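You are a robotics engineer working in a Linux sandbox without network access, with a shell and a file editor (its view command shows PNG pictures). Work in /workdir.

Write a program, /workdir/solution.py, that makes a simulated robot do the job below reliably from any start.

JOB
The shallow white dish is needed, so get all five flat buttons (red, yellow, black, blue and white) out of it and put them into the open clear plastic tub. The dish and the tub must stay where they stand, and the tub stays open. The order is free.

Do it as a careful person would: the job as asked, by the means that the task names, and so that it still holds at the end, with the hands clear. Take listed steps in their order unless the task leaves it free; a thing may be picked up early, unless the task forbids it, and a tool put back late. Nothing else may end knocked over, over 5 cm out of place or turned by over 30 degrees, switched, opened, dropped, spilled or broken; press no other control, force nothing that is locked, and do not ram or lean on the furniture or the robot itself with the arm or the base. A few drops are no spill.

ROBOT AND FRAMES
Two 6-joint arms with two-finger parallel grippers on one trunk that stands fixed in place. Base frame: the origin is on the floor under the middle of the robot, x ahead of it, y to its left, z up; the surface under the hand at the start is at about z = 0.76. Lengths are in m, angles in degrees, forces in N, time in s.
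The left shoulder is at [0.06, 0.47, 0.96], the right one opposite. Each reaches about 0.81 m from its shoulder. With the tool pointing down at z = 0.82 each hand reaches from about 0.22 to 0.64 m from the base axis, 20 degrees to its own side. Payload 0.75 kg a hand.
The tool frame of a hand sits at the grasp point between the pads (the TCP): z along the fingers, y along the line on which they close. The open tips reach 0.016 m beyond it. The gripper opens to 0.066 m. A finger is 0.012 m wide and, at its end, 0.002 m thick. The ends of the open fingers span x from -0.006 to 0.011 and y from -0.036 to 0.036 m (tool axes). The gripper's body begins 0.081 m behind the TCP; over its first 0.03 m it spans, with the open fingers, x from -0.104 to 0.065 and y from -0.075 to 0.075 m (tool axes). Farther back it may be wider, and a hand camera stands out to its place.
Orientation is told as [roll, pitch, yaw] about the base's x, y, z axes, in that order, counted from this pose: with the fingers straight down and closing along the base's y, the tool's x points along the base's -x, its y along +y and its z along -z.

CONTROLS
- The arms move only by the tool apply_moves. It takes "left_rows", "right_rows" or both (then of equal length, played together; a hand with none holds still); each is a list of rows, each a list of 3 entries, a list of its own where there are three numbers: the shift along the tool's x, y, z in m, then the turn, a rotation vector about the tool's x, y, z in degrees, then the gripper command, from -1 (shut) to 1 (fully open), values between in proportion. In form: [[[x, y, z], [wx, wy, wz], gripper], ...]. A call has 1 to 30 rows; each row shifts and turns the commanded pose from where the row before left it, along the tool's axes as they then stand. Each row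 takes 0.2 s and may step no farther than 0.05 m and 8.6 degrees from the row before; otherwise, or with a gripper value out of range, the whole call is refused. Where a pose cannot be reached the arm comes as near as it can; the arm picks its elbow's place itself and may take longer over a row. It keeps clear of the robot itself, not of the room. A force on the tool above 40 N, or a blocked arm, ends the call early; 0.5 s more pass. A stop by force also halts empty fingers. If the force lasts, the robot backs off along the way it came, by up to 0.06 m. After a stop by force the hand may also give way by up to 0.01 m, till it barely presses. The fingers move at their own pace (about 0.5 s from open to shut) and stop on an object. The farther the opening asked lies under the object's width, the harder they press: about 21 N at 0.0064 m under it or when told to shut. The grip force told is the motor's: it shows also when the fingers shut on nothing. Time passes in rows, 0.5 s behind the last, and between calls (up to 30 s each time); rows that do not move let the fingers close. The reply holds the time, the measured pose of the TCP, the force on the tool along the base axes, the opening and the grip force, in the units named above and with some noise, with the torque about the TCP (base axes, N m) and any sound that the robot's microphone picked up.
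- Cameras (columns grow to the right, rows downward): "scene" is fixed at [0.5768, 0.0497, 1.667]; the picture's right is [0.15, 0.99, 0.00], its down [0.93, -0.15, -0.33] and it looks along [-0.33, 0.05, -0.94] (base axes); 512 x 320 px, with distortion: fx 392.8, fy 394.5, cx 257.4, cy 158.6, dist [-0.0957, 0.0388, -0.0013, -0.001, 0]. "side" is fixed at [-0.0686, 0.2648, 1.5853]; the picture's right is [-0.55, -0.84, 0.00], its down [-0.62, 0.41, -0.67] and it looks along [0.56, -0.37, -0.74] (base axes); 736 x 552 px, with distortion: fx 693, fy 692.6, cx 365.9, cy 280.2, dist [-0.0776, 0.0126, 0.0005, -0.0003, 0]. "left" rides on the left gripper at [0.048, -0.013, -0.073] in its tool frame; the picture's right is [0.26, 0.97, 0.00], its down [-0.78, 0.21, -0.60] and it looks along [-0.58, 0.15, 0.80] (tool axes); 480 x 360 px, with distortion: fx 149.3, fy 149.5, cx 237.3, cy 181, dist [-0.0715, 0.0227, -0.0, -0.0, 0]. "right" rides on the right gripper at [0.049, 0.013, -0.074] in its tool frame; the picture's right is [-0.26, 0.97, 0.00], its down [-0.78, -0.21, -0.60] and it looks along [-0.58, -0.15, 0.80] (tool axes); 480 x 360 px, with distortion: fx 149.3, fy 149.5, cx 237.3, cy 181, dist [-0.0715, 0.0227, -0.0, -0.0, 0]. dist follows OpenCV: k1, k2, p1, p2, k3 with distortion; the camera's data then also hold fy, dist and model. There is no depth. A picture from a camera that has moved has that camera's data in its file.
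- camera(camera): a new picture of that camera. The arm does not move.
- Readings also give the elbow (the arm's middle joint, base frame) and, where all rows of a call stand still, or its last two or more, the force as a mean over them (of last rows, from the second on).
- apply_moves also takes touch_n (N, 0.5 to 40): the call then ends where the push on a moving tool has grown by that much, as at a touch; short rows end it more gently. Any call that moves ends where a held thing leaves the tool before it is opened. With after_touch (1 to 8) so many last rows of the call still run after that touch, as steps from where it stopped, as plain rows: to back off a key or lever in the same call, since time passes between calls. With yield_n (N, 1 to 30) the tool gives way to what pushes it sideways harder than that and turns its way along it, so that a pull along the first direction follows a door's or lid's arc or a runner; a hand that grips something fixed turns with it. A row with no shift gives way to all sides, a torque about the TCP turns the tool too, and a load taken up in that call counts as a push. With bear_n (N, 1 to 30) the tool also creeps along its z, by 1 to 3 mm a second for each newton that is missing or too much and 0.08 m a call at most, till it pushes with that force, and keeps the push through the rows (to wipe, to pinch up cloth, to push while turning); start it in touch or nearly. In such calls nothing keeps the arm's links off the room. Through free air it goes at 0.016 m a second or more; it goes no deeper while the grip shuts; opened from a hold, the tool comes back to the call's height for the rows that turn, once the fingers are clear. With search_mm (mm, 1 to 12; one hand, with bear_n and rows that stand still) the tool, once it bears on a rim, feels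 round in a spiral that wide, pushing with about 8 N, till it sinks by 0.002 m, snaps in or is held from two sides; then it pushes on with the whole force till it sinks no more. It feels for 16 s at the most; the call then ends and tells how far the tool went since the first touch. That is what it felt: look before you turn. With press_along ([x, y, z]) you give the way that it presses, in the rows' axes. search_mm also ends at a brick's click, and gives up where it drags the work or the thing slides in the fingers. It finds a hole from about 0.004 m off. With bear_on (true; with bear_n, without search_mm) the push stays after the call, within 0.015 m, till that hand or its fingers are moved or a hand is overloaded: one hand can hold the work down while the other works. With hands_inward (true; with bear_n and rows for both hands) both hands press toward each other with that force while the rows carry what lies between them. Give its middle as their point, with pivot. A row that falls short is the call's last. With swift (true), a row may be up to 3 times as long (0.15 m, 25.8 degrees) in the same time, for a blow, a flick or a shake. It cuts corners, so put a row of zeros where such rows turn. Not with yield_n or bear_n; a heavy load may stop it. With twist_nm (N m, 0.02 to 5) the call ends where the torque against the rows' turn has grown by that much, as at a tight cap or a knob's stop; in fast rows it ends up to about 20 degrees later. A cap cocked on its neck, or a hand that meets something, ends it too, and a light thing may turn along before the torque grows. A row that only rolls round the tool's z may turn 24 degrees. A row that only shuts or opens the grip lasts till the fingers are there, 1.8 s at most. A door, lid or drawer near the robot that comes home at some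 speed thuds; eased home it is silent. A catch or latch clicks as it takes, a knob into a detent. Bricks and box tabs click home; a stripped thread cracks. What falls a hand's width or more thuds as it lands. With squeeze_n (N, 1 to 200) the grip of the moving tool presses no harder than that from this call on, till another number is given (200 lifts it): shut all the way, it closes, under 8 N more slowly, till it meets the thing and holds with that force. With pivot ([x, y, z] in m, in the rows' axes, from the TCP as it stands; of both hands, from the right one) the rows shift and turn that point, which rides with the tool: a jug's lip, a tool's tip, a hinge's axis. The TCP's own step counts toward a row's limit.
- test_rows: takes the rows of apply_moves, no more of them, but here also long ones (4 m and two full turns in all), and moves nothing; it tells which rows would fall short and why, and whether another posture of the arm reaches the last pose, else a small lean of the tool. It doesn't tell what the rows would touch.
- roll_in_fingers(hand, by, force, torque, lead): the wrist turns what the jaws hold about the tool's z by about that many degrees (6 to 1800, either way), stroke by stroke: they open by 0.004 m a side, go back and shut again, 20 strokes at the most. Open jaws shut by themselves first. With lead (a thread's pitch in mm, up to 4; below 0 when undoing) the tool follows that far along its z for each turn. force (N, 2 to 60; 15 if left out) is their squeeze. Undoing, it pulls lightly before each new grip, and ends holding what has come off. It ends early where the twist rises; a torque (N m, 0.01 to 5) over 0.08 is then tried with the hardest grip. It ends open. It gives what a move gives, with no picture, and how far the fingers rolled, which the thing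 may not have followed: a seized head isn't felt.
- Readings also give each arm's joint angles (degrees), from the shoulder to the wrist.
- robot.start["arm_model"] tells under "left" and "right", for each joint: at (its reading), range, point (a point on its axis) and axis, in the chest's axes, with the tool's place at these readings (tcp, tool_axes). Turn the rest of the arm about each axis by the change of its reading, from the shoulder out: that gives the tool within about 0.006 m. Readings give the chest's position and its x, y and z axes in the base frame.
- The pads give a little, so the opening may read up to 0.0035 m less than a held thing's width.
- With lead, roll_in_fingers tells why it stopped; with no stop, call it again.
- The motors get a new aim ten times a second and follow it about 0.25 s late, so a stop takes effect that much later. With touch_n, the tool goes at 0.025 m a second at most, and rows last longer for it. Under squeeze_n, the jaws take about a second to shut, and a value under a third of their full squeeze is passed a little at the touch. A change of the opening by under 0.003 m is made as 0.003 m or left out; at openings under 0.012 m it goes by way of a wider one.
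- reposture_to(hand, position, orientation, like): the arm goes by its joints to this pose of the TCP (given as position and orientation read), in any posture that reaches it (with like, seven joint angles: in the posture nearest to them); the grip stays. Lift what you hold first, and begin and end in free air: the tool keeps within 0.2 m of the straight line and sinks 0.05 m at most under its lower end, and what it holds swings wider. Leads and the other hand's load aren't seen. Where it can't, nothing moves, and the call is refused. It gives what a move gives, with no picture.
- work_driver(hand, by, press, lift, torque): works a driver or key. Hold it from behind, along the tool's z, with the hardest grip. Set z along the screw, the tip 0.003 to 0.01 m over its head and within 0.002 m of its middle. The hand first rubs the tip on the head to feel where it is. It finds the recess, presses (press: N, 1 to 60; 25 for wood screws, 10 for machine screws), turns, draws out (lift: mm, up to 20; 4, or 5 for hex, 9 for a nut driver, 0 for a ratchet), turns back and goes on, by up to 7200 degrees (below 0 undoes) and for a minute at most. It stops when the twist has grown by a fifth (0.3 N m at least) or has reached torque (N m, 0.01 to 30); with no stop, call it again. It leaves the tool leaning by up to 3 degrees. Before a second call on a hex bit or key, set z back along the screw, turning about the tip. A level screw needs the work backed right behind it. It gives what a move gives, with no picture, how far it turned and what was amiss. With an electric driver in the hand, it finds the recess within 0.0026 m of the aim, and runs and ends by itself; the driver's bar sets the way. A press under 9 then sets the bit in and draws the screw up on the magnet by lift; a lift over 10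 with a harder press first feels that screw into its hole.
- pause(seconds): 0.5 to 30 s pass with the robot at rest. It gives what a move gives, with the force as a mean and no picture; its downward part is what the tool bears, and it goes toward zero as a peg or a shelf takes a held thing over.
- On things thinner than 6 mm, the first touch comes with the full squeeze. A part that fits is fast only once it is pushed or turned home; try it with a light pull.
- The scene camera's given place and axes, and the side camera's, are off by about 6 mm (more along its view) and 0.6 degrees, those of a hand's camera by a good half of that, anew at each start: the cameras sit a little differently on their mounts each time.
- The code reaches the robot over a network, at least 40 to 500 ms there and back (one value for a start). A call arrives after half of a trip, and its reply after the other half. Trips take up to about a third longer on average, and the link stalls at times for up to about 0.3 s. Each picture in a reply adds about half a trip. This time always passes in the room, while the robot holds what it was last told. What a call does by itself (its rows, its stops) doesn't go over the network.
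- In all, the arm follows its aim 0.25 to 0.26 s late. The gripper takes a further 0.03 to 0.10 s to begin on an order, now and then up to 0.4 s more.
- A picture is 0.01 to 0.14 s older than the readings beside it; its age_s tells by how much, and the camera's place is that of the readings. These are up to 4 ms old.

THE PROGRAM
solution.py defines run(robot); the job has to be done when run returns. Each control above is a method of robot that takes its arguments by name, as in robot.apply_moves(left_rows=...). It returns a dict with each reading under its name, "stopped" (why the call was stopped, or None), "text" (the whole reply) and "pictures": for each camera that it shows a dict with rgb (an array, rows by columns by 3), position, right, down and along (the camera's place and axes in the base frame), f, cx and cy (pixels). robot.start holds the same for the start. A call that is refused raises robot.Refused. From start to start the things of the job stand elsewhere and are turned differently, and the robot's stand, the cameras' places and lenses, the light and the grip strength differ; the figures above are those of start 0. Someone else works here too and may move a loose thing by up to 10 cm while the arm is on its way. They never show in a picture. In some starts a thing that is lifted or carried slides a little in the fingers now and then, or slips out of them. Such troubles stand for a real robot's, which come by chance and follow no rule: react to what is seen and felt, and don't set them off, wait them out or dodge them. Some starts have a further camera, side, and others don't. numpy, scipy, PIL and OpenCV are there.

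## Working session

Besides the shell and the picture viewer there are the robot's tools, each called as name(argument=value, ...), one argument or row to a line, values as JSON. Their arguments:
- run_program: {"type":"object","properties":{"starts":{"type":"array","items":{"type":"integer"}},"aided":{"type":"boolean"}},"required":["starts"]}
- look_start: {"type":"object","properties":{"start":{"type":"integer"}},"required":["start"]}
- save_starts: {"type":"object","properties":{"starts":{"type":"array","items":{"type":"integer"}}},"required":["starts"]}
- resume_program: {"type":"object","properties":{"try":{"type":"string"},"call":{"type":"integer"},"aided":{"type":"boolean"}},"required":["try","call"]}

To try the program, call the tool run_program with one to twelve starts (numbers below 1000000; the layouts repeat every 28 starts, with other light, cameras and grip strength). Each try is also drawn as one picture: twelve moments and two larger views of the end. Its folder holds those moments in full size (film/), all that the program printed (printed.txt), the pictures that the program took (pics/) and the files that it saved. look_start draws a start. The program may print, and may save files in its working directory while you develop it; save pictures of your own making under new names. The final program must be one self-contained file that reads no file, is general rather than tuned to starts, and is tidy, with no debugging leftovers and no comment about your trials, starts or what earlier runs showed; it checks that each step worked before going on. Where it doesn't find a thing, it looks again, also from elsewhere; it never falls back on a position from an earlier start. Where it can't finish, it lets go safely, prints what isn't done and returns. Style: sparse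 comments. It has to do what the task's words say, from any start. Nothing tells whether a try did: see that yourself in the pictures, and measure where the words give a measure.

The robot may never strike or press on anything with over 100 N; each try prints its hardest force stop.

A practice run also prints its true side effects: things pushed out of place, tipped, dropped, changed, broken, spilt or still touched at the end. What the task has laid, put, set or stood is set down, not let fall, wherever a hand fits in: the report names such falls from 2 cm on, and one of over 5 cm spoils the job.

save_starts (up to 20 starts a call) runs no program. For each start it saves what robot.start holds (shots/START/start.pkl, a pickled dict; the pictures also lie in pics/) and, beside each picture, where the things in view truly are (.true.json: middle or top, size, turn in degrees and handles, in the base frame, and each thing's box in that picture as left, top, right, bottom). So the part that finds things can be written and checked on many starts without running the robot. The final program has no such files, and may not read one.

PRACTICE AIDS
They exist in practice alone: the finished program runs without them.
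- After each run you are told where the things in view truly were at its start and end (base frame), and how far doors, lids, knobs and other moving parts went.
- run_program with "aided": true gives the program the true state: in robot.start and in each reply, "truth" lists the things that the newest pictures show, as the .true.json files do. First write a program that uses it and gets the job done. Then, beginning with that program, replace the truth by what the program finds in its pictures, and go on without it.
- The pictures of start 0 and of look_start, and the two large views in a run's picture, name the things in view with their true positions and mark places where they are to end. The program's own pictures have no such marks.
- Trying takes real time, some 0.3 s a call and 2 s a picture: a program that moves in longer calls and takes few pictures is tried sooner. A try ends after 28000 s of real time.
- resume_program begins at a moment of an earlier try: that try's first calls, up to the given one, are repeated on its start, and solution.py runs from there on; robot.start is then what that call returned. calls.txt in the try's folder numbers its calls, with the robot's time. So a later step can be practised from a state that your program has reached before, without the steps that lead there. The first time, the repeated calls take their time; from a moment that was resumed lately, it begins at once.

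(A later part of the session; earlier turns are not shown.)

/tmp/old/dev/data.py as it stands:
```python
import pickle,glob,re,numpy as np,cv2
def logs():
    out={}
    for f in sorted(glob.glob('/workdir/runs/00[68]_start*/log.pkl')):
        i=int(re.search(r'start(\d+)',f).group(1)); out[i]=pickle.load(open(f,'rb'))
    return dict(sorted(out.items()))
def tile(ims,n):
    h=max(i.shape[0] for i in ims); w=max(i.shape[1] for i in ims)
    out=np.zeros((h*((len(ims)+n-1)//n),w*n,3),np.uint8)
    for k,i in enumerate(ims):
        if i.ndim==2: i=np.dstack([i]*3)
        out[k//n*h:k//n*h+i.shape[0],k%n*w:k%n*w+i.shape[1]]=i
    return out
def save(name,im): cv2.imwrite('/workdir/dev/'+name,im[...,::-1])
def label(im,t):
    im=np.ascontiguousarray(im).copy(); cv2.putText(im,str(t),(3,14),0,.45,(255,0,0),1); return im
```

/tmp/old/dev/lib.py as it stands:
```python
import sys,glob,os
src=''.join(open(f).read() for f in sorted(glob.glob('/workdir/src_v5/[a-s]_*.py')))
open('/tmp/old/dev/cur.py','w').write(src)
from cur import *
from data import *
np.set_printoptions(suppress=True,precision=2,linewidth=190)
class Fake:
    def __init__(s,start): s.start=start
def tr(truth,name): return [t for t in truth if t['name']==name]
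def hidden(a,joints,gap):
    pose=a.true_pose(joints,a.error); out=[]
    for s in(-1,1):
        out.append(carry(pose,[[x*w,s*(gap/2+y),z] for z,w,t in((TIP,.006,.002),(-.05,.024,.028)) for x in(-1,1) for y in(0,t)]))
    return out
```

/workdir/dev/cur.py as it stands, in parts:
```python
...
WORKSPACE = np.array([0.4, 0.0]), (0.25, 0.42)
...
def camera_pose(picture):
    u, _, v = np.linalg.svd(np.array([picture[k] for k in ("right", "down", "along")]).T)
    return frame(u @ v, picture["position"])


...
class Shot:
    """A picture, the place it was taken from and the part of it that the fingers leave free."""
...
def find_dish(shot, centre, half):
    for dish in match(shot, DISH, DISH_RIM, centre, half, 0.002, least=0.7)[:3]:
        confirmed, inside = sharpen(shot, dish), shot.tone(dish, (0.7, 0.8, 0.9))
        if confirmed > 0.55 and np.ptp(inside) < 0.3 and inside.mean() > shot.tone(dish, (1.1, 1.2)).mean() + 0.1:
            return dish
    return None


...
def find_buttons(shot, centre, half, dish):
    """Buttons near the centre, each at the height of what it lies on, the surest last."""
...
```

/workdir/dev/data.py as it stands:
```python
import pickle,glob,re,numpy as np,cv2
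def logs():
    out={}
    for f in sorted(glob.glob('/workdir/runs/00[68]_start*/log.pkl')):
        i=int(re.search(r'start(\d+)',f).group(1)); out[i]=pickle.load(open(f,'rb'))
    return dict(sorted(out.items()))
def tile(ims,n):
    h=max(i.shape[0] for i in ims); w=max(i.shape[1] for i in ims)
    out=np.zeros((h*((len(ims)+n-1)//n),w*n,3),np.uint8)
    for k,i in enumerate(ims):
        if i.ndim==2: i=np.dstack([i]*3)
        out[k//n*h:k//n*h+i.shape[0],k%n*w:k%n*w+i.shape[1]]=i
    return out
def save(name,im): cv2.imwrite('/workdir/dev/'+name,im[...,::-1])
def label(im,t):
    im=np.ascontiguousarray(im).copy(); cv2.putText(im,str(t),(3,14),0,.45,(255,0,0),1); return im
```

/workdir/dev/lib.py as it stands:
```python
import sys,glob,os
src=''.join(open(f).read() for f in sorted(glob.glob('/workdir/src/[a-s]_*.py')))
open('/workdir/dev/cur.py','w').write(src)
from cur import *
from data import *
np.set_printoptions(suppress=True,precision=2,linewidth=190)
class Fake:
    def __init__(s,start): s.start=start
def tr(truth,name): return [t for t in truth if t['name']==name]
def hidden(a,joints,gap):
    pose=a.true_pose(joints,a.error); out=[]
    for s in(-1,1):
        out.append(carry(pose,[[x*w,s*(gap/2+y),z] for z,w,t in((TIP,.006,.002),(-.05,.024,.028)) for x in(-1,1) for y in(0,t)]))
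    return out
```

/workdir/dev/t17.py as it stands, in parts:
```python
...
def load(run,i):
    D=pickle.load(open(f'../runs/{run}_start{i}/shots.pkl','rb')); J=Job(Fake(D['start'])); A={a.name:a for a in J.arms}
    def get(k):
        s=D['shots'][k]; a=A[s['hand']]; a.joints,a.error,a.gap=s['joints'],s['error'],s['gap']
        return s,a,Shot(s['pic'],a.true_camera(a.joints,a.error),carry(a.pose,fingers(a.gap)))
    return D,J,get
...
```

```bash
cd /workdir; cat solution.py | sed -n 820,1120p
```

```text
            if tub:
                arm.sight(shot, tub)
                self.tub = tub
        seen, matches = {}, len(arm.matches)
        for colour, button in self.recognise(find_buttons(shot, centre, half, self.dish)).items():
            before = self.lying.get(colour)
            if self.in_tub(button.xy):
                if tub and not (before and self.in_dish(before.xy)):
                    self.done.add(colour)
                    self.lying.pop(colour, None)
            elif self.in_dish(button.xy) or colour in self.missing() or (before and before.distance(button.xy) < 0.06):
                self.lying[colour] = seen[colour] = button
                if shot.shows(button) > 0.95:
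                    arm.sight(shot, button)
                    if before and before.sighting[:1] == (arm,):
                        arm.compare(before, button)
        if arm.anchor and len(arm.matches) != matches:
            self.refit(arm)
        return seen

    def refit(self, arm):
        arm.calibrate()
        for thing in (self.dish, *self.lying.values()):
            if thing.sighting[:1] == (arm,):
                thing.xy = arm.locate(thing.sighting, arm.error)

    def dismiss(self, colour):
        if colour in self.lying:
            self.dismissed.append(self.lying.pop(colour))

    def take_hints(self, shot, centre, half, colours, least=0.0):
        """Note buttons seen from afar. Where a hand has looked in vain, only a clear sighting counts again."""
        for button in find_buttons(shot, centre, half, self.dish):
            visits = sum(old.distance(button.xy) < 0.003 for old in self.dismissed)
            if (button.colour in colours and button.score > least and not self.in_tub(button.xy)
                    and visits < (4 if button.score > SURE else 1)):
                self.lying[button.colour] = button

    def search(self):
        """Look for the buttons that aren't accounted for, until one turns up."""
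        self.park()
        missing = self.missing()
        for shot in self.fixed_shots():
            self.take_hints(shot, *WORKSPACE, missing)
            if self.missing() != missing:
                return
        for roll in (0, 1.4):
            for xy in (self.dish.xy, self.tub.xy, *SWEEP):
                arm = self.nearest_arm(xy)
                self.view(arm, xy, -roll * arm.side)
                self.look(arm, xy, 0.1)
                self.take_hints(arm.shot(), xy, 0.2, self.missing(), SURE)
                if self.missing() != missing:
                    return
        self.unfound = missing

    def calibrate(self, arm, colour, twist):
        """Look at the same things from several sides to learn how the hand and its camera truly lie."""
        xy, surveyed, views = self.lying[colour].xy, (self.dish.xy, self.tub.xy), []
        xy = self.dish.xy if self.in_dish(xy) else xy
        for roll, aside in ((twist, 0), (-1.1, 0.03), (1.1, -0.03), (twist, 0)):
            self.view(arm, xy + aside * heading(arm.bearing(xy) + np.pi / 2), roll)
            views.append({c: button.xy for c, button in self.look(arm, xy, 0.07).items()})
            if not views[0]:
                break
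        if not any(colour in seen for seen in views):
            self.dismiss(colour)
        drift = [norm(place - views[-1][c]) for c, place in views[0].items() if c in views[-1]]
        if not drift or np.median(drift) > 0.004 or len(arm.matches) < 2:
            arm.matches.clear()
            return False
        arm.calibrate()
        for place in sorted(surveyed, key=lambda place: norm(place - arm.shoulder[:2])):
            if not any(thing.sighting[:1] == (arm,) for thing in (self.dish, self.tub)):
                self.view(arm, place)
                self.look(arm, place)
        sightings = self.dish.sighting, self.tub.sighting
        if not self.survey():
            return False
        for sighting, place, thing in zip(sightings, surveyed, (self.dish, self.tub)):
            if sighting[:1] == (arm,) and norm(thing.xy - place) < 0.005:
                arm.anchor = sighting, thing.xy
                self.refit(arm)
                return True
        return False

    def plan(self, arm, colour):
        others = [button for button in self.lying.values() if button.colour != colour]
        return plan_grasp(arm, self.lying[colour].xy, self.dish, self.tub, others, self.failed[arm, colour])

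    def withdraw(self, arm):
        if arm.position[2] < SKIM - 0.015:
            arm.lift(over(arm.pose, SKIM - arm.position[2], self.tub))

    def line_up(self, arm, colour):
        """Come down over the button look by look; returns the pose to grasp it in, or None."""
        height, unseen = 0, 0
        for _ in range(9):
            plan = self.plan(arm, colour)
            if plan is None:
                return None
            _, pose, opening = plan
            aimed, xy = lined_up(arm.pose, over(pose, height, self.tub)), self.lying[colour].xy
            if height == LOW and aimed and opening == arm.opening and norm(pose[:2, 3] - arm.position[:2]) < 0.003:
                return pose
            if aimed and height in (HOVER, LOW):
                height = LOW
                arrived = arm.move(over(pose, height, self.tub), step=0.02, opening=opening)
            else:
                height = HOVER if height else TRAVEL - pose[2, 3]
                self.withdraw(arm)
                arrived = arm.travel(over(pose, height, self.tub), opening, self.tub)
            if not arrived:
                return None
            doubtful = height > HOVER and self.lying[colour].score < SURE
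            unseen = 0 if colour in self.look(arm, xy) else unseen + 1 + doubtful
            if unseen > 1 or colour not in self.lying:
                self.dismiss(colour)
                return None
            if height <= HOVER and self.lying[colour].distance(xy) > 0.004:
                return None
            if height == HOVER and not self.check_tub(next(self.fixed_shots()), (arm, "past the arm"), 0.012):
                return None
        return None

    def topple(self, arm):
        """Push over a button that stands on edge between the open fingers, toward the side with more room."""
        raised = shifted(arm.pose, [0, 0, 0.014])
        ends = np.array([shifted(raised, side * (arm.opening / 2 + 0.004) * raised[:3, 1]) for side in (-1, 1)])
        hands = placed(ends, whole_hand(arm.opening))
        room = np.minimum(clear_of_tub(hands, self.tub), clear_of_dish(hands, self.dish))
        arm.move(raised, ends[room.argmax()], step=0.005)

    def pick(self, arm, colour):
        """True once the hand holds the button clear of the ground."""
        pose = self.line_up(arm, colour)
        if pose is None:
            self.withdraw(arm)
            return False
        for thing in (self.dish, *self.lying.values()):
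            thing.sighting = ()
        arm.load, opening = self.lying[colour], arm.opening
        if not arm.touch_down(pose):
            self.withdraw(arm)
            return False
        touch = arm.joints, arm.gap, ground(arm.load.xy, self.dish)
        arm.grip(0)
        on_edge = 0.001 < arm.gap < 0.006
        if arm.holds():
            self.withdraw(arm)
        if not arm.holds():
            arm.grip(opening)
            if on_edge:
                self.topple(arm)
            self.withdraw(arm)
            return False
        del self.lying[colour]
        self.done.discard(colour)
        arm.touches.append(touch)
        arm.calibrate()
        return True

    def deliver(self, arm):
        """Let the held button go deep inside the tub and see that it has stayed there."""
        tub = None
        for slack in (0.002, 0.002, 0.015, 0.015):
            pose, fall = plan_release(arm, self.tub)
            above = arm.within_reach(at_level(pose, TRAVEL))
            if fall > WORST_FALL:
                return
            if tub and lined_up(arm.pose, above):
                break
            tub = arm.travel(above) and arm.holds() and self.check_tub(arm.shot(), (arm, "from the hand"))
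            if not tub:
                return
            change = tub.distance(self.tub.xy + turned(TUB.outline(16)[0], self.tub.yaw))
            self.tub = tub
            if np.abs(change).max() < slack:
                break
        else:
            return
        released = arm.move(above, pose, step=0.015) and arm.holds()
        place = arm.position[:2]
        if released:
            arm.grip(EASY_GAP)
        arm.lift(at_level(arm.pose, TRAVEL))
        if not arm.holds():
            self.look(arm, tub.xy)
            if released and (self.tub is not tub or self.survey()) and self.in_tub(place):
                self.done.add(arm.load.colour)

    def handover_spot(self):
        """A bare spot of the table that both hands reach well, or None."""
        places = grid(np.array([0.33, 0.0]), (0.16, 0.2), 0.002)
        room = np.min([bare_table(self.overview, places, self.dish),
                       *(thing.distance(places) for thing in (self.dish, *self.lying.values()))], 0)
        stretch = np.max([norm(places - arm.shoulder[:2]) for arm in self.arms], 0)
        score = (2 + np.minimum(room / 0.05, 1) + np.minimum(self.tub.distance(places) / 0.11, 1)
                 - 8 * np.maximum(stretch - REACH + 0.015, 0) - 0.5 * stretch)
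        score[(room < 0.022) | (self.tub.distance(places) < 0.045)] = 0
        spots = []
        for i, j in peaks(score, 15, 0)[:5]:
            plans = [plan_grasp(arm, places[i, j], self.dish, self.tub, self.lying.values()) for arm in self.arms]
            if all(plans):
                spots.append((score[i, j] + min(plan[0] for plan in plans), places[i, j]))
        return max(spots, key=lambda spot: spot[0])[1] if spots else None

    def set_down(self, arm, xy):
        plan = None if xy is None else plan_grasp(arm, xy, self.dish, self.tub, self.lying.values())
        if plan is None or not arm.travel(over(plan[1], HOVER, self.tub), tub=self.tub):
            return
        if arm.holds() and arm.touch_down(plan[1]) and arm.holds():
            arm.grip(EASY_GAP)
            self.lying[arm.load.colour] = Thing(BUTTON, xy, ground(xy, self.dish), score=1, colour=arm.load.colour)
        self.withdraw(arm)
        if not arm.holds():
            self.look(arm, xy)

    def delivers(self, arm):
        falls = {each: plan_release(each, self.tub)[1] for each in self.arms}
        return falls[arm] <= max(GOOD_FALL, min(falls.values()))

    def choose(self):
        """The arm and the button to go on with; buttons on the table come first."""
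        scores = {}
        for arm in self.arms:
            direct = self.delivers(arm)
            for colour, button in self.lying.items():
                plan = self.plan(arm, colour)
                if plan:
                    bonus = direct * (0.25 if self.in_dish(button.xy) else 2)
                    scores[arm, colour] = plan[0] + bonus - 0.4 * len(self.failed[arm, colour])
        return max(scores, key=scores.get, default=None)

    def step(self):
        """Take one button one stage further; False when there is nothing left to try."""
        arm = next((arm for arm in self.arms if arm.holds()), None)
        if arm is None:
            if not self.lying and not self.missing():
                self.take_hints(self.overview, self.dish.xy, DISH_FLAT, COLOURS, LIKELY)
            missing = self.missing()
            if missing and (not self.lying or missing != self.unfound):
                self.search()
            choice = self.choose()
            if choice is None:
                return self.missing() != missing
            arm, colour = choice
            failed = self.failed[arm, colour]
            self.park(arm)
            ready = arm.anchor or self.calibrate(arm, colour, 0.5 * np.sin(2 * len(failed)))
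            if not (ready and colour in self.lying and self.pick(arm, colour)):
                failed.append(yaw_and_lean(arm.pose)[0])
                return True
            for each in self.arms:
                self.failed[each, colour].clear()
        self.park(arm)
        if self.delivers(arm):
            self.deliver(arm)
        else:
            self.set_down(arm, self.handover_spot())
        return True

    def finish(self):
        for arm in self.arms:
            if arm.holds():
                self.park(arm)
                self.set_down(arm, arm.load.xy)
            if arm.opening == 0:
                arm.grip(EASY_GAP)
        self.park()

    def work(self):
        most, idle = 0, 0
        while idle < 12 and self.survey() and self.step():
            most, idle = (len(self.done), 0) if len(self.done) > most else (most, idle + 1)

    def run(self):
        for stage in (self.work, self.finish):
            try:
                stage()
            except self.robot.Refused as refusal:
                print(f"A move was refused: {refusal}")
        left = [colour for colour in COLOURS if colour not in self.done or colour in self.lying]
        print(f"Not done: no {', '.join(left)} button confirmed in the tub." if left else "All buttons are in the tub.")


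def run(robot):
    Job(robot).run()
```

```bash
cd /workdir; cp solution.py dev/final_c.py; cp -r src src_v8; grep -n "open(\|pickle\|imwrite\|truth" solution.py; awk 'length>120' solution.py | wc -l; md5sum solution.py
```

```text
0
2a4773c4a3e346db937841fc459c93ae  solution.py
```

run_program(
  starts=[224,225,226,227,228,229,230,231,232,233,234,235],
)

```text
start 224: the program ran to its end; ended at 248 s after 146 calls; force stops 0; side effects: none; picture: runs/052_start224/film.png
truly, at the start (base frame, m): button middle [0.43, 0.127, 0.766], turned -90.0 degrees; plastic tub middle [0.383, -0.044, 0.818], turned 152.0 degrees; button middle [0.408, 0.143, 0.766], turned -90.0 degrees; button middle [0.452, 0.143, 0.766], turned -90.0 degrees; button middle [0.416, 0.169, 0.766], turned -90.0 degrees; button middle [0.444, 0.169, 0.766], turned -90.0 degrees; button dish middle [0.43, 0.15, 0.772], turned -90.0 degrees; threaded needle middle [0.541, -0.003, 0.76], turned -9.0 degrees; sewing thread middle [0.585, -0.168, 0.76]
truly, at the end (base frame, m): button middle [0.38, -0.038, 0.766], turned 88.0 degrees; plastic tub middle [0.384, -0.046, 0.818], turned 152.0 degrees; button middle [0.395, -0.057, 0.766], turned 137.0 degrees; button middle [0.389, -0.048, 0.769], turned 107.0 degrees; button middle [0.393, -0.053, 0.773], turned 110.0 degrees; button middle [0.399, -0.077, 0.768], turned 34.0 degrees; button dish middle [0.441, 0.148, 0.772], turned -90.0 degrees; wrist strap middle [0.576, -0.33, 0.762]; power bank middle [0.661, -0.415, 0.772], turned -101.0 degrees
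All buttons are in the tub.

start 225: the program ran to its end; ended at 615 s after 310 calls; force stops 0; side effects: none; picture: runs/052_start225/film.png
truly, at the start (base frame, m): button middle [0.43, 0.127, 0.766], turned -90.0 degrees; plastic tub middle [0.379, -0.107, 0.818], turned 132.0 degrees; button middle [0.408, 0.143, 0.766], turned -90.0 degrees; button middle [0.452, 0.143, 0.766], turned -90.0 degrees; button middle [0.416, 0.169, 0.766], turned -90.0 degrees; button middle [0.444, 0.169, 0.766], turned -90.0 degrees; button dish middle [0.43, 0.15, 0.772], turned -90.0 degrees; sewing thread middle [0.585, -0.168, 0.76]
truly, at the end (base frame, m): button middle [0.39, -0.093, 0.769], turned 8.0 degrees; plastic tub middle [0.38, -0.104, 0.818], turned 134.0 degrees; button middle [0.387, -0.093, 0.766], turned -69.0 degrees; button middle [0.397, -0.068, 0.766], turned 141.0 degrees; button middle [0.392, -0.091, 0.773], turned -120.0 degrees; button middle [0.388, -0.097, 0.777], turned -123.0 degrees; button dish middle [0.427, 0.147, 0.772], turned -89.0 degrees; wrist strap middle [0.576, -0.33, 0.762]; charging cable plug middle [0.625, -0.348, 0.763], turned -54.0 degrees; power bank middle [0.661, -0.415, 0.772], turned -101.0 degrees
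All buttons are in the tub.

start 226: the program ran to its end; ended at 499 s after 313 calls; force stops 0; side effects: none; picture: runs/052_start226/film.png
truly, at the start (base frame, m): button middle [0.38, 0.077, 0.766], turned -90.0 degrees; plastic tub middle [0.368, -0.209, 0.818], turned 32.0 degrees; button middle [0.358, 0.093, 0.766], turned -90.0 degrees; button middle [0.402, 0.093, 0.766], turned -90.0 degrees; button middle [0.366, 0.119, 0.766], turned -90.0 degrees; button middle [0.394, 0.119, 0.766], turned -90.0 degrees; button dish middle [0.38, 0.1, 0.772], turned -90.0 degrees; sewing thread middle [0.535, -0.218, 0.76]
truly, at the end (base frame, m): button middle [0.362, -0.197, 0.777], turned 145.0 degrees; plastic tub middle [0.369, -0.208, 0.818], turned 32.0 degrees; button middle [0.347, -0.184, 0.768], turned 83.0 degrees; button middle [0.361, -0.197, 0.773], turned 68.0 degrees; button middle [0.361, -0.198, 0.766], turned 40.0 degrees; button middle [0.365, -0.198, 0.769], turned -178.0 degrees; wrist strap middle [0.526, -0.38, 0.762]; charging cable plug middle [0.575, -0.398, 0.763], turned -54.0 degrees; sewing thread middle [0.535, -0.218, 0.76]; power bank middle [0.611, -0.465, 0.772], turned -101.0 degrees; button dish middle [0.388, 0.089, 0.772], turned -91.0 degrees
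All buttons are in the tub.

start 227: the program ran to its end; ended at 273 s after 142 calls; force stops 0; side effects: none; picture: runs/052_start227/film.png
truly, at the start (base frame, m): button middle [0.38, -0.023, 0.766], turned -90.0 degrees; plastic tub middle [0.318, -0.183, 0.818], turned -14.0 degrees; button middle [0.358, -0.007, 0.766], turned -90.0 degrees; button middle [0.402, -0.007, 0.766], turned -90.0 degrees; button middle [0.366, 0.019, 0.766], turned -90.0 degrees; button middle [0.394, 0.019, 0.766], turned -90.0 degrees; button dish middle [0.38, 0.0, 0.772], turned -90.0 degrees; sewing thread middle [0.535, -0.318, 0.76]; pair of shorts middle [0.617, -0.096, 0.766], its own corners [[0.539, 0.037, 0.761], [0.525, 0.041, 0.761], [0.555, -0.321, 0.762], [0.505, -0.198, 0.762]], 56% lying open
truly, at the end (base frame, m): button middle [0.322, -0.166, 0.766], turned -13.0 degrees; plastic tub middle [0.319, -0.181, 0.818], turned -13.0 degrees; button middle [0.322, -0.167, 0.769], turned -52.0 degrees; button middle [0.323, -0.166, 0.773], turned 16.0 degrees; button middle [0.325, -0.164, 0.777], turned -153.0 degrees; button middle [0.326, -0.159, 0.78], turned -74.0 degrees; wrist strap middle [0.526, -0.48, 0.762]; sewing thread middle [0.535, -0.318, 0.76]; power bank middle [0.611, -0.565, 0.772], turned -101.0 degrees; handwritten list middle [0.644, 0.427, 0.76], its own corners [[0.517, 0.441, 0.76], [0.588, 0.312, 0.76], [0.772, 0.412, 0.76], [0.701, 0.542, 0.76]], 100% lying open
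All buttons are in the tub.

start 228: the program ran to its end; ended at 235 s after 143 calls; force stops 0; side effects: none; picture: runs/052_start228/film.png
truly, at the start (base frame, m): button middle [0.43, 0.127, 0.766], turned -90.0 degrees; plastic tub middle [0.406, -0.053, 0.818], turned 52.0 degrees; button middle [0.408, 0.143, 0.766], turned -90.0 degrees; button middle [0.452, 0.143, 0.766], turned -90.0 degrees; button middle [0.416, 0.169, 0.766], turned -90.0 degrees; button middle [0.444, 0.169, 0.766], turned -90.0 degrees; button dish middle [0.43, 0.15, 0.772], turned -90.0 degrees; threaded needle middle [0.541, -0.003, 0.76], turned -9.0 degrees
truly, at the end (base frame, m): button middle [0.423, -0.059, 0.768], turned 27.0 degrees; plastic tub middle [0.407, -0.054, 0.818], turned 52.0 degrees; button middle [0.446, -0.052, 0.766], turned -80.0 degrees; button middle [0.41, -0.045, 0.766], turned 5.0 degrees; button middle [0.433, -0.033, 0.766], turned 26.0 degrees; button middle [0.406, -0.068, 0.769], turned 65.0 degrees; button dish middle [0.442, 0.146, 0.772], turned -90.0 degrees; wrist strap middle [0.576, -0.33, 0.762]; charging cable plug middle [0.625, -0.348, 0.763], turned -54.0 degrees; power bank middle [0.661, -0.415, 0.772], turned -101.0 degrees
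All buttons are in the tub.

start 229: the program ran to its end; ended at 356 s after 185 calls; force stops 0; side effects: none; picture: runs/052_start229/film.png
truly, at the start (base frame, m): button middle [0.38, -0.023, 0.766], turned -90.0 degrees; plastic tub middle [0.355, -0.17, 0.818], turned 117.0 degrees; button middle [0.358, -0.007, 0.766], turned -90.0 degrees; button middle [0.402, -0.007, 0.766], turned -90.0 degrees; button middle [0.366, 0.019, 0.766], turned -90.0 degrees; button middle [0.394, 0.019, 0.766], turned -90.0 degrees; button dish middle [0.38, 0.0, 0.772], turned -90.0 degrees; sewing thread middle [0.535, -0.318, 0.76]
truly, at the end (base frame, m): button middle [0.364, -0.165, 0.777], turned 111.0 degrees; plastic tub middle [0.354, -0.17, 0.818], turned 117.0 degrees; button middle [0.37, -0.169, 0.766], turned -168.0 degrees; button middle [0.363, -0.166, 0.773], turned -91.0 degrees; button middle [0.37, -0.168, 0.769], turned -32.0 degrees; button middle [0.349, -0.161, 0.766], turned -137.0 degrees; wrist strap middle [0.526, -0.48, 0.762]; sewing thread middle [0.535, -0.318, 0.76]; charging cable plug middle [0.575, -0.498, 0.763], turned -54.0 degrees; power bank middle [0.611, -0.565, 0.772], turned -101.0 degrees
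All buttons are in the tub.

start 230: the program ran to its end; ended at 588 s after 332 calls; force stops 0; side effects: none; picture: runs/052_start230/film.png
truly, at the start (base frame, m): button middle [0.38, 0.077, 0.766], turned -90.0 degrees; plastic tub middle [0.39, -0.133, 0.818], turned 7.0 degrees; button middle [0.358, 0.093, 0.766], turned -90.0 degrees; button middle [0.402, 0.093, 0.766], turned -90.0 degrees; button middle [0.366, 0.119, 0.766], turned -90.0 degrees; button middle [0.394, 0.119, 0.766], turned -90.0 degrees; button dish middle [0.38, 0.1, 0.772], turned -90.0 degrees; threaded needle middle [0.491, -0.053, 0.76], turned -9.0 degrees; sewing thread middle [0.535, -0.218, 0.76]
truly, at the end (base frame, m): button middle [0.392, -0.121, 0.78], turned -75.0 degrees; plastic tub middle [0.391, -0.133, 0.818], turned 7.0 degrees; button middle [0.391, -0.12, 0.773], turned -126.0 degrees; button middle [0.393, -0.116, 0.777], turned -151.0 degrees; button middle [0.391, -0.119, 0.766], turned -175.0 degrees; button middle [0.393, -0.117, 0.769], turned -40.0 degrees; wrist strap middle [0.526, -0.38, 0.762]; charging cable plug middle [0.575, -0.398, 0.763], turned -54.0 degrees; button dish middle [0.383, 0.089, 0.772], turned -90.0 degrees; sewing thread middle [0.535, -0.218, 0.76]; power bank middle [0.611, -0.465, 0.772], turned -101.0 degrees
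All buttons are in the tub.

start 231: the program ran to its end; ended at 221 s after 144 calls; force stops 0; side effects: none; picture: runs/052_start231/film.png
truly, at the start (base frame, m): button middle [0.43, 0.127, 0.766], turned -90.0 degrees; plastic tub middle [0.305, -0.032, 0.818], turned 55.0 degrees; button middle [0.408, 0.143, 0.766], turned -90.0 degrees; button middle [0.452, 0.143, 0.766], turned -90.0 degrees; button middle [0.416, 0.169, 0.766], turned -90.0 degrees; button middle [0.444, 0.169, 0.766], turned -90.0 degrees; button dish middle [0.43, 0.15, 0.772], turned -90.0 degrees
truly, at the end (base frame, m): button middle [0.317, -0.042, 0.773], turned -11.0 degrees; plastic tub middle [0.307, -0.035, 0.818], turned 55.0 degrees; button middle [0.318, -0.041, 0.769], turned -125.0 degrees; button middle [0.335, -0.059, 0.768], turned -89.0 degrees; button middle [0.318, -0.046, 0.766], turned -72.0 degrees; button middle [0.318, -0.042, 0.777], turned -10.0 degrees; button dish middle [0.436, 0.149, 0.772], turned -90.0 degrees; wrist strap middle [0.576, -0.33, 0.762]; charging cable plug middle [0.625, -0.348, 0.763], turned -54.0 degrees; power bank middle [0.661, -0.415, 0.772], turned -101.0 degrees
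All buttons are in the tub.

start 232: the program ran to its end; ended at 237 s after 145 calls; force stops 0; side effects: none; picture: runs/052_start232/film.png
truly, at the start (base frame, m): button middle [0.38, -0.023, 0.766], turned -90.0 degrees; plastic tub middle [0.414, -0.219, 0.818], turned -81.0 degrees; button middle [0.358, -0.007, 0.766], turned -90.0 degrees; button middle [0.402, -0.007, 0.766], turned -90.0 degrees; button middle [0.366, 0.019, 0.766], turned -90.0 degrees; button middle [0.394, 0.019, 0.766], turned -90.0 degrees; button dish middle [0.38, 0.0, 0.772], turned -90.0 degrees; threaded needle middle [0.49, -0.153, 0.76], turned -9.0 degrees; sewing thread middle [0.535, -0.318, 0.76]; pair of shorts middle [0.617, -0.096, 0.766], its own corners [[0.539, 0.037, 0.761], [0.525, 0.041, 0.761], [0.555, -0.321, 0.762], [0.505, -0.198, 0.762]], 56% lying open
truly, at the end (base frame, m): button middle [0.427, -0.217, 0.777], turned -150.0 degrees; plastic tub middle [0.415, -0.218, 0.818], turned -81.0 degrees; button middle [0.423, -0.22, 0.773], turned -68.0 degrees; button middle [0.433, -0.216, 0.78], turned -66.0 degrees; button middle [0.429, -0.218, 0.766], turned -119.0 degrees; button middle [0.426, -0.218, 0.769], turned -154.0 degrees; wrist strap middle [0.526, -0.48, 0.762]; sewing thread middle [0.535, -0.318, 0.76]; charging cable plug middle [0.575, -0.498, 0.763], turned -54.0 degrees; threaded needle middle [0.49, -0.153, 0.76], turned -9.0 degrees; power bank middle [0.611, -0.565, 0.772], turned -101.0 degrees; handwritten list middle [0.644, 0.427, 0.76], its own corners [[0.517, 0.441, 0.76], [0.588, 0.312, 0.76], [0.772, 0.412, 0.76], [0.701, 0.542, 0.76]], 100% lying open
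All buttons are in the tub.

start 233: the program ran to its end; ended at 512 s after 322 calls; force stops 0; side effects: none; picture: runs/052_start233/film.png
truly, at the start (base frame, m): button middle [0.43, 0.027, 0.766], turned -90.0 degrees; plastic tub middle [0.442, -0.102, 0.818], turned -52.0 degrees; button middle [0.408, 0.043, 0.766], turned -90.0 degrees; button middle [0.452, 0.043, 0.766], turned -90.0 degrees; button middle [0.416, 0.069, 0.766], turned -90.0 degrees; button middle [0.444, 0.069, 0.766], turned -90.0 degrees; button dish middle [0.43, 0.05, 0.772], turned -90.0 degrees; threaded needle middle [0.541, -0.103, 0.76], turned -9.0 degrees
truly, at the end (base frame, m): button middle [0.454, -0.092, 0.78], turned 74.0 degrees; plastic tub middle [0.442, -0.102, 0.818], turned -52.0 degrees; button middle [0.453, -0.092, 0.773], turned 179.0 degrees; button middle [0.458, -0.091, 0.777], turned 119.0 degrees; button middle [0.456, -0.094, 0.769], turned 54.0 degrees; button middle [0.456, -0.092, 0.766], turned -157.0 degrees; wrist strap middle [0.576, -0.43, 0.762]; sewing thread middle [0.585, -0.268, 0.76]; charging cable plug middle [0.625, -0.448, 0.763], turned -54.0 degrees
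All buttons are in the tub.

start 234: the program ran to its end; ended at 498 s after 283 calls; force stops 0; side effects: none; picture: runs/052_start234/film.png
truly, at the start (base frame, m): button middle [0.43, 0.027, 0.766], turned -90.0 degrees; plastic tub middle [0.412, -0.158, 0.818], turned -175.0 degrees; button middle [0.408, 0.043, 0.766], turned -90.0 degrees; button middle [0.452, 0.043, 0.766], turned -90.0 degrees; button middle [0.416, 0.069, 0.766], turned -90.0 degrees; button middle [0.444, 0.069, 0.766], turned -90.0 degrees; button dish middle [0.43, 0.05, 0.772], turned -90.0 degrees; threaded needle middle [0.54, -0.103, 0.76], turned -9.0 degrees
truly, at the end (base frame, m): button middle [0.408, -0.163, 0.768], turned -62.0 degrees; plastic tub middle [0.412, -0.158, 0.818], turned -175.0 degrees; button middle [0.411, -0.144, 0.766], turned -59.0 degrees; button middle [0.41, -0.143, 0.777], turned -113.0 degrees; button middle [0.412, -0.14, 0.769], turned -113.0 degrees; button middle [0.408, -0.14, 0.773], turned -45.0 degrees; wrist strap middle [0.576, -0.43, 0.762]; sewing thread middle [0.585, -0.268, 0.76]; button dish middle [0.424, 0.045, 0.772], turned -89.0 degrees
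All buttons are in the tub.

start 235: the program ran to its end; ended at 298 s after 156 calls; force stops 0; side effects: none; picture: runs/052_start235/film.png
truly, at the start (base frame, m): button middle [0.38, 0.077, 0.766], turned -90.0 degrees; plastic tub middle [0.397, -0.061, 0.818], turned -178.0 degrees; button middle [0.358, 0.093, 0.766], turned -90.0 degrees; button middle [0.402, 0.093, 0.766], turned -90.0 degrees; button middle [0.366, 0.119, 0.766], turned -90.0 degrees; button middle [0.394, 0.119, 0.766], turned -90.0 degrees; button dish middle [0.38, 0.1, 0.772], turned -90.0 degrees; sewing thread middle [0.535, -0.218, 0.76]
truly, at the end (base frame, m): button middle [0.38, -0.07, 0.773], turned 22.0 degrees; plastic tub middle [0.398, -0.063, 0.818], turned -178.0 degrees; button middle [0.381, -0.076, 0.769], turned 82.0 degrees; button middle [0.419, -0.09, 0.766], turned -11.0 degrees; button middle [0.385, -0.074, 0.766], turned 53.0 degrees; button middle [0.42, -0.07, 0.768], turned 5.0 degrees; wrist strap middle [0.526, -0.38, 0.762]; charging cable plug middle [0.575, -0.398, 0.763], turned -54.0 degrees; sewing thread middle [0.535, -0.218, 0.76]; button dish middle [0.388, 0.089, 0.772], turned -90.0 degrees; power bank middle [0.611, -0.465, 0.772], turned -101.0 degrees; handwritten list middle [0.644, 0.527, 0.76], its own corners [[0.517, 0.541, 0.76], [0.588, 0.412, 0.76], [0.772, 0.512, 0.76], [0.701, 0.642, 0.76]], 100% lying open
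All buttons are in the tub.
```

```bash
cd /workdir; cat dev/t31.py; cd dev; python t31.py 052; cd ..; for d in runs/052_start*; do echo $d $(cat $d/printed.txt | tr '\n' '|'); done
```

```text
from lib import *
import json
from PIL import Image
run=sys.argv[1]
for d in sorted(glob.glob(f'../runs/{run}_start*')):
    first=None; msg=''; last=None; tub0=None; prev=set()
    for f in sorted(glob.glob(d+'/pics/*_scene.png'))[1:]:
        p=json.load(open(f[:-3]+'json')); p['rgb']=np.array(Image.open(f).convert('RGB'))
        s=Shot(p,camera_pose(p)); dish=find_dish(s,*((first.xy,0.12) if first else WORKSPACE))
        if not dish or s.shows(dish)<1 or dish.score<0.85: continue
        first=first or dish; last=dish
        tub=(tub0 and confirm_tub(s,tub0)) or find_tub(s,*WORKSPACE,dish)
        if not tub: continue
        if tub0 and norm(tub.xy-tub0.xy)>0.01: msg+=f" [{os.path.basename(f)[:3]} tub moved {norm(tub.xy-tub0.xy)*1000:.0f}]"
        tub0=tub
        B=[b for b in find_buttons(s,np.array([.38,0.]),(.17,.3),dish) if dish.distance(b.xy)>0 and tub.distance(b.xy)>0.0 and b.score>0.8]
        now={b.colour for b in B}
        msg+=''.join(f" {os.path.basename(f)[:3]}:{b.colour}({b.xy[0]*1000:.0f},{b.xy[1]*1000:.0f})" for b in B if b.colour not in prev); prev=now
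    print(d[-3:],f"dish drift {norm(last.xy-first.xy)*1000:.0f}",msg,flush=True)
224 dish drift 11 
225 dish drift 4  056:red(310,39) 136:yellow(306,41) 201:blue(309,41) 258:white(306,42) 321:black(307,39)
226 dish drift 14  140:white(250,2) 202:red(251,1) 261:black(250,2) 318:yellow(247,1)
227 dish drift 3 
228 dish drift 12  004:white(229,-84)
229 dish drift 19  191:white(263,-1)
230 dish drift 11  064:blue(260,1) 150:white(257,3) 213:red(262,2) 279:black(259,5)
231 dish drift 6 
232 dish drift 9 
233 dish drift 5  060:white(292,-4) 143:blue(292,1) 205:red(293,0) 258:black(293,-3) 330:yellow(291,-6)
234 dish drift 8  064:red(305,37) 148:blue(303,-2) 236:white(301,-1) 292:black(304,15)
235 dish drift 14 
runs/052_start224 All buttons are in the tub.|
runs/052_start225 All buttons are in the tub.|
runs/052_start226 All buttons are in the tub.|
runs/052_start227 All buttons are in the tub.|
runs/052_start228 All buttons are in the tub.|
runs/052_start229 All buttons are in the tub.|
runs/052_start230 All buttons are in the tub.|
runs/052_start231 All buttons are in the tub.|
runs/052_start232 All buttons are in the tub.|
runs/052_start233 All buttons are in the tub.|
runs/052_start234 All buttons are in the tub.|
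runs/052_start235 All buttons are in the tub.|
```

View /workdir/runs/052_start233/film.png

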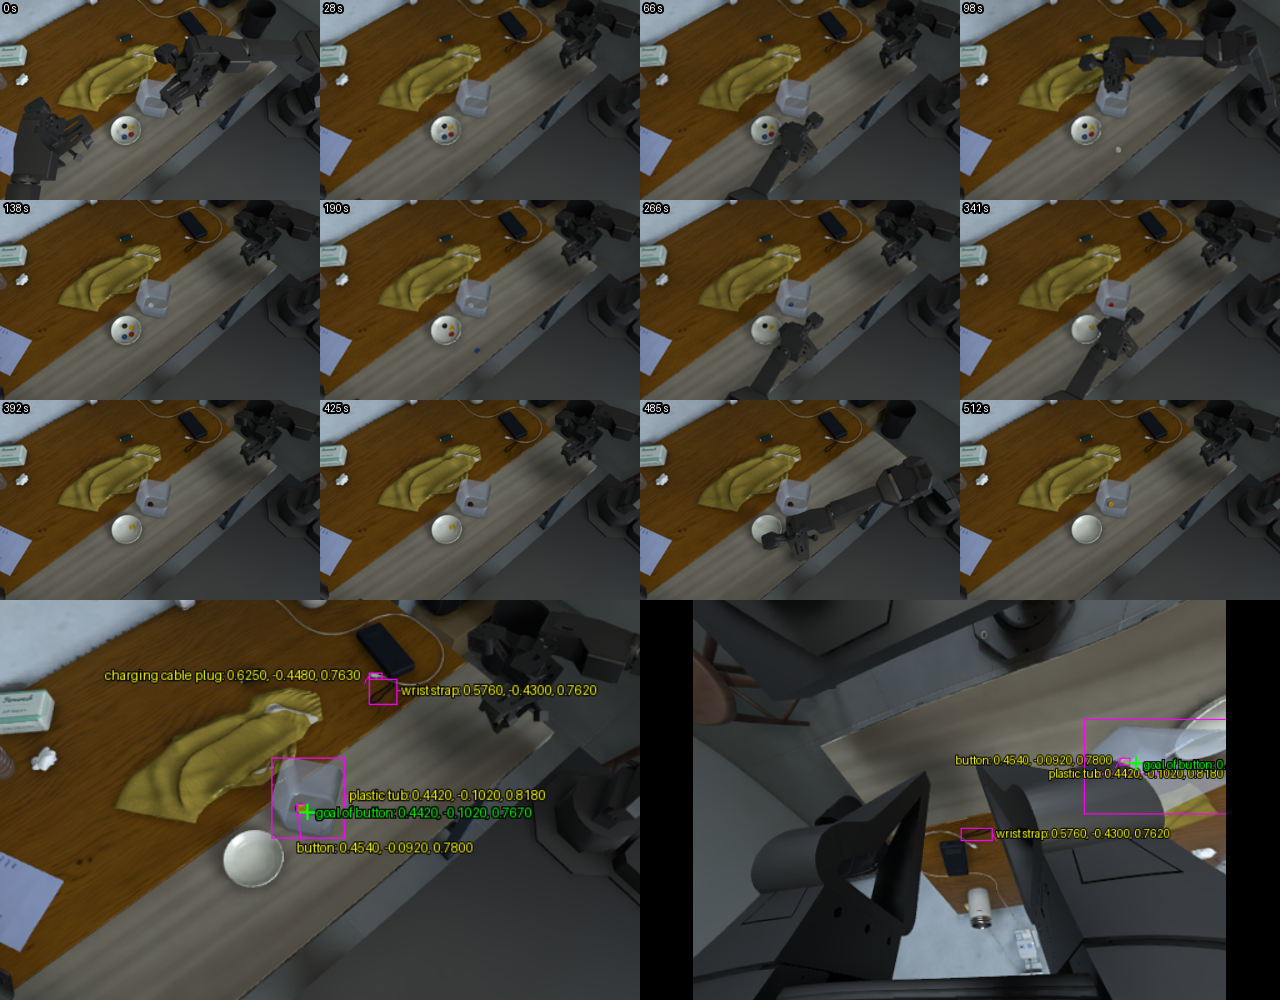

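View /workdir/runs/052_start225/film.png

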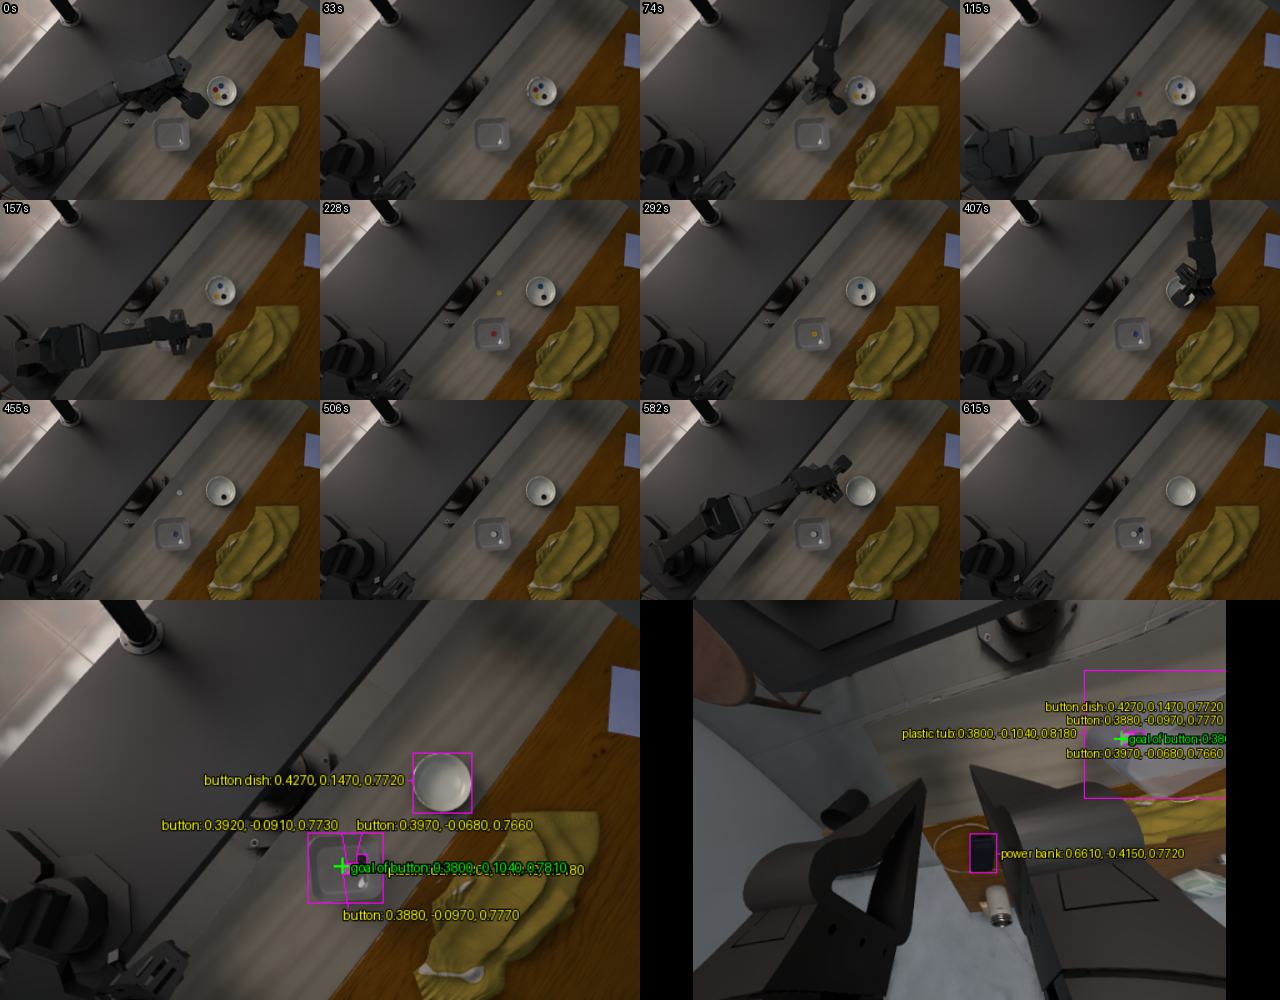

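```bash
cd /workdir; head -c 1500 runs/052_start229/calls.txt; echo; ls runs/052_start229; grep -il "slip\|left the\|thud" runs/052_start*/calls.txt; cd dev; cat > t50.py <<'E'
from lib import *
import json
from PIL import Image
for d in sys.argv[1:]:
    first=None
    for f in sorted(glob.glob(d+'/pics/*_scene.png'))[1:]:
        p=json.load(open(f[:-3]+'json')); p['rgb']=np.array(Image.open(f).convert('RGB'))
        s=Shot(p,camera_pose(p)); dish=find_dish(s,*((first.xy,0.12) if first else WORKSPACE))
        if not dish or dish.score<0.85: continue
        first=first or dish
        print(os.path.basename(f)[:3], ((dish.xy-first.xy)*1000).round(1), [(b.colour,((b.xy-dish.xy)*1000).round().tolist()) for b in find_buttons(s,dish.xy,0.05,dish)])
E
python t50.py ../runs/052_start229
```

```text
1 2.5 s apply_moves
2 5.7 s apply_moves
3 6.0 s camera
4 7.7 s camera
5 15.3 s apply_moves
6 15.7 s camera
7 19.0 s apply_moves
8 19.4 s camera
9 24.4 s apply_moves
10 24.8 s camera
11 28.1 s apply_moves
12 28.5 s camera
13 32.8 s apply_moves
14 33.2 s camera
15 39.1 s apply_moves
16 39.5 s camera
17 43.0 s apply_moves
18 43.4 s camera
19 44.7 s camera
20 46.9 s apply_moves
21 47.3 s camera
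22 50.1 s apply_moves
23 51.6 s apply_moves
24 52.7 s apply_moves
25 53.7 s apply_moves
26 54.8 s apply_moves
27 55.9 s apply_moves
28 56.9 s apply_moves
29 58.6 s apply_moves
30 60.6 s apply_moves
31 65.5 s apply_moves
32 65.9 s camera
33 69.3 s apply_moves
34 71.2 s apply_moves
35 73.9 s apply_moves
36 74.3 s camera
37 77.3 s apply_moves
38 77.7 s camera
39 85.4 s apply_moves
40 85.8 s camera
41 88.4 s apply_moves
42 88.8 s camera
43 90.2 s camera
44 92.2 s apply_moves
45 92.6 s camera
46 95.0 s apply_moves
47 95.4 s camera
48 97.9 s apply_moves
49 99.3 s apply_moves
50 100.9 s apply_moves
51 102.0 s apply_moves
52 103.1 s apply_moves
53 104.8 s apply_moves
54 106.7 s apply_moves
55 111.0 s apply_moves
56 111.4 s camera
57 114.8 s apply_moves
58 116.9 s apply_moves
59 119.6 s apply_moves
60 120.0 s camera
61 123.0 s apply_moves
62 123.4 s camera
63 130.5 s apply_moves
64 130.9 s camera
65 133.6 s apply_moves
66 133.9 s camera
67 135.5 s camera
68 137.3 s apply_moves
69 137.7 s camera
70 140.4 s apply_moves
71 141.7 s apply_moves
72 142.9 s apply_moves
73 144.6 s apply_moves
74 145.7 s ap
calls.txt
film
film.png
pics
printed.txt
solution.py
004 [0. 0.] [('white', [14.0, 18.0]), ('yellow', [1.0, -21.0]), ('red', [-20.0, -6.0]), ('blue', [-12.0, 19.0]), ('black', [23.0, -7.0])]
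005 [-0.  0.] [('white', [14.0, 19.0]), ('yellow', [2.0, -21.0]), ('red', [-20.0, -6.0]), ('blue', [-12.0, 19.0]), ('black', [23.0, -7.0])]
018 [0. 0.] [('white', [14.0, 19.0]), ('red', [-20.0, -7.0]), ('yellow', [2.0, -21.0]), ('blue', [-12.0, 19.0]), ('black', [23.0, -7.0])]
048 [4.5 1.3] [('white', [13.0, 19.0]), ('yellow', [2.0, -22.0]), ('blue', [-12.0, 19.0]), ('black', [22.0, -7.0])]
078 [4.5 0.8] [('white', [13.0, 20.0]), ('yellow', [2.0, -22.0]), ('black', [23.0, -6.0])]
107 [9.6 1.5] [('yellow', [1.0, -22.0]), ('black', [22.0, -6.0])]
115 [9.6 1.6] [('yellow', [1.0, -22.0]), ('black', [22.0, -6.0])]
116 [9.6 1.6] [('yellow', [1.0, -22.0]), ('black', [22.0, -6.0])]
143 [12.4 -0.7] [('yellow', [-0.0, -21.0])]
154 [12.5 -0.7] [('yellow', [-1.0, -21.0])]
191 [18.6 -2.6] []
196 [18.7 -2.5] []
214 [18.6 -2.5] []
```

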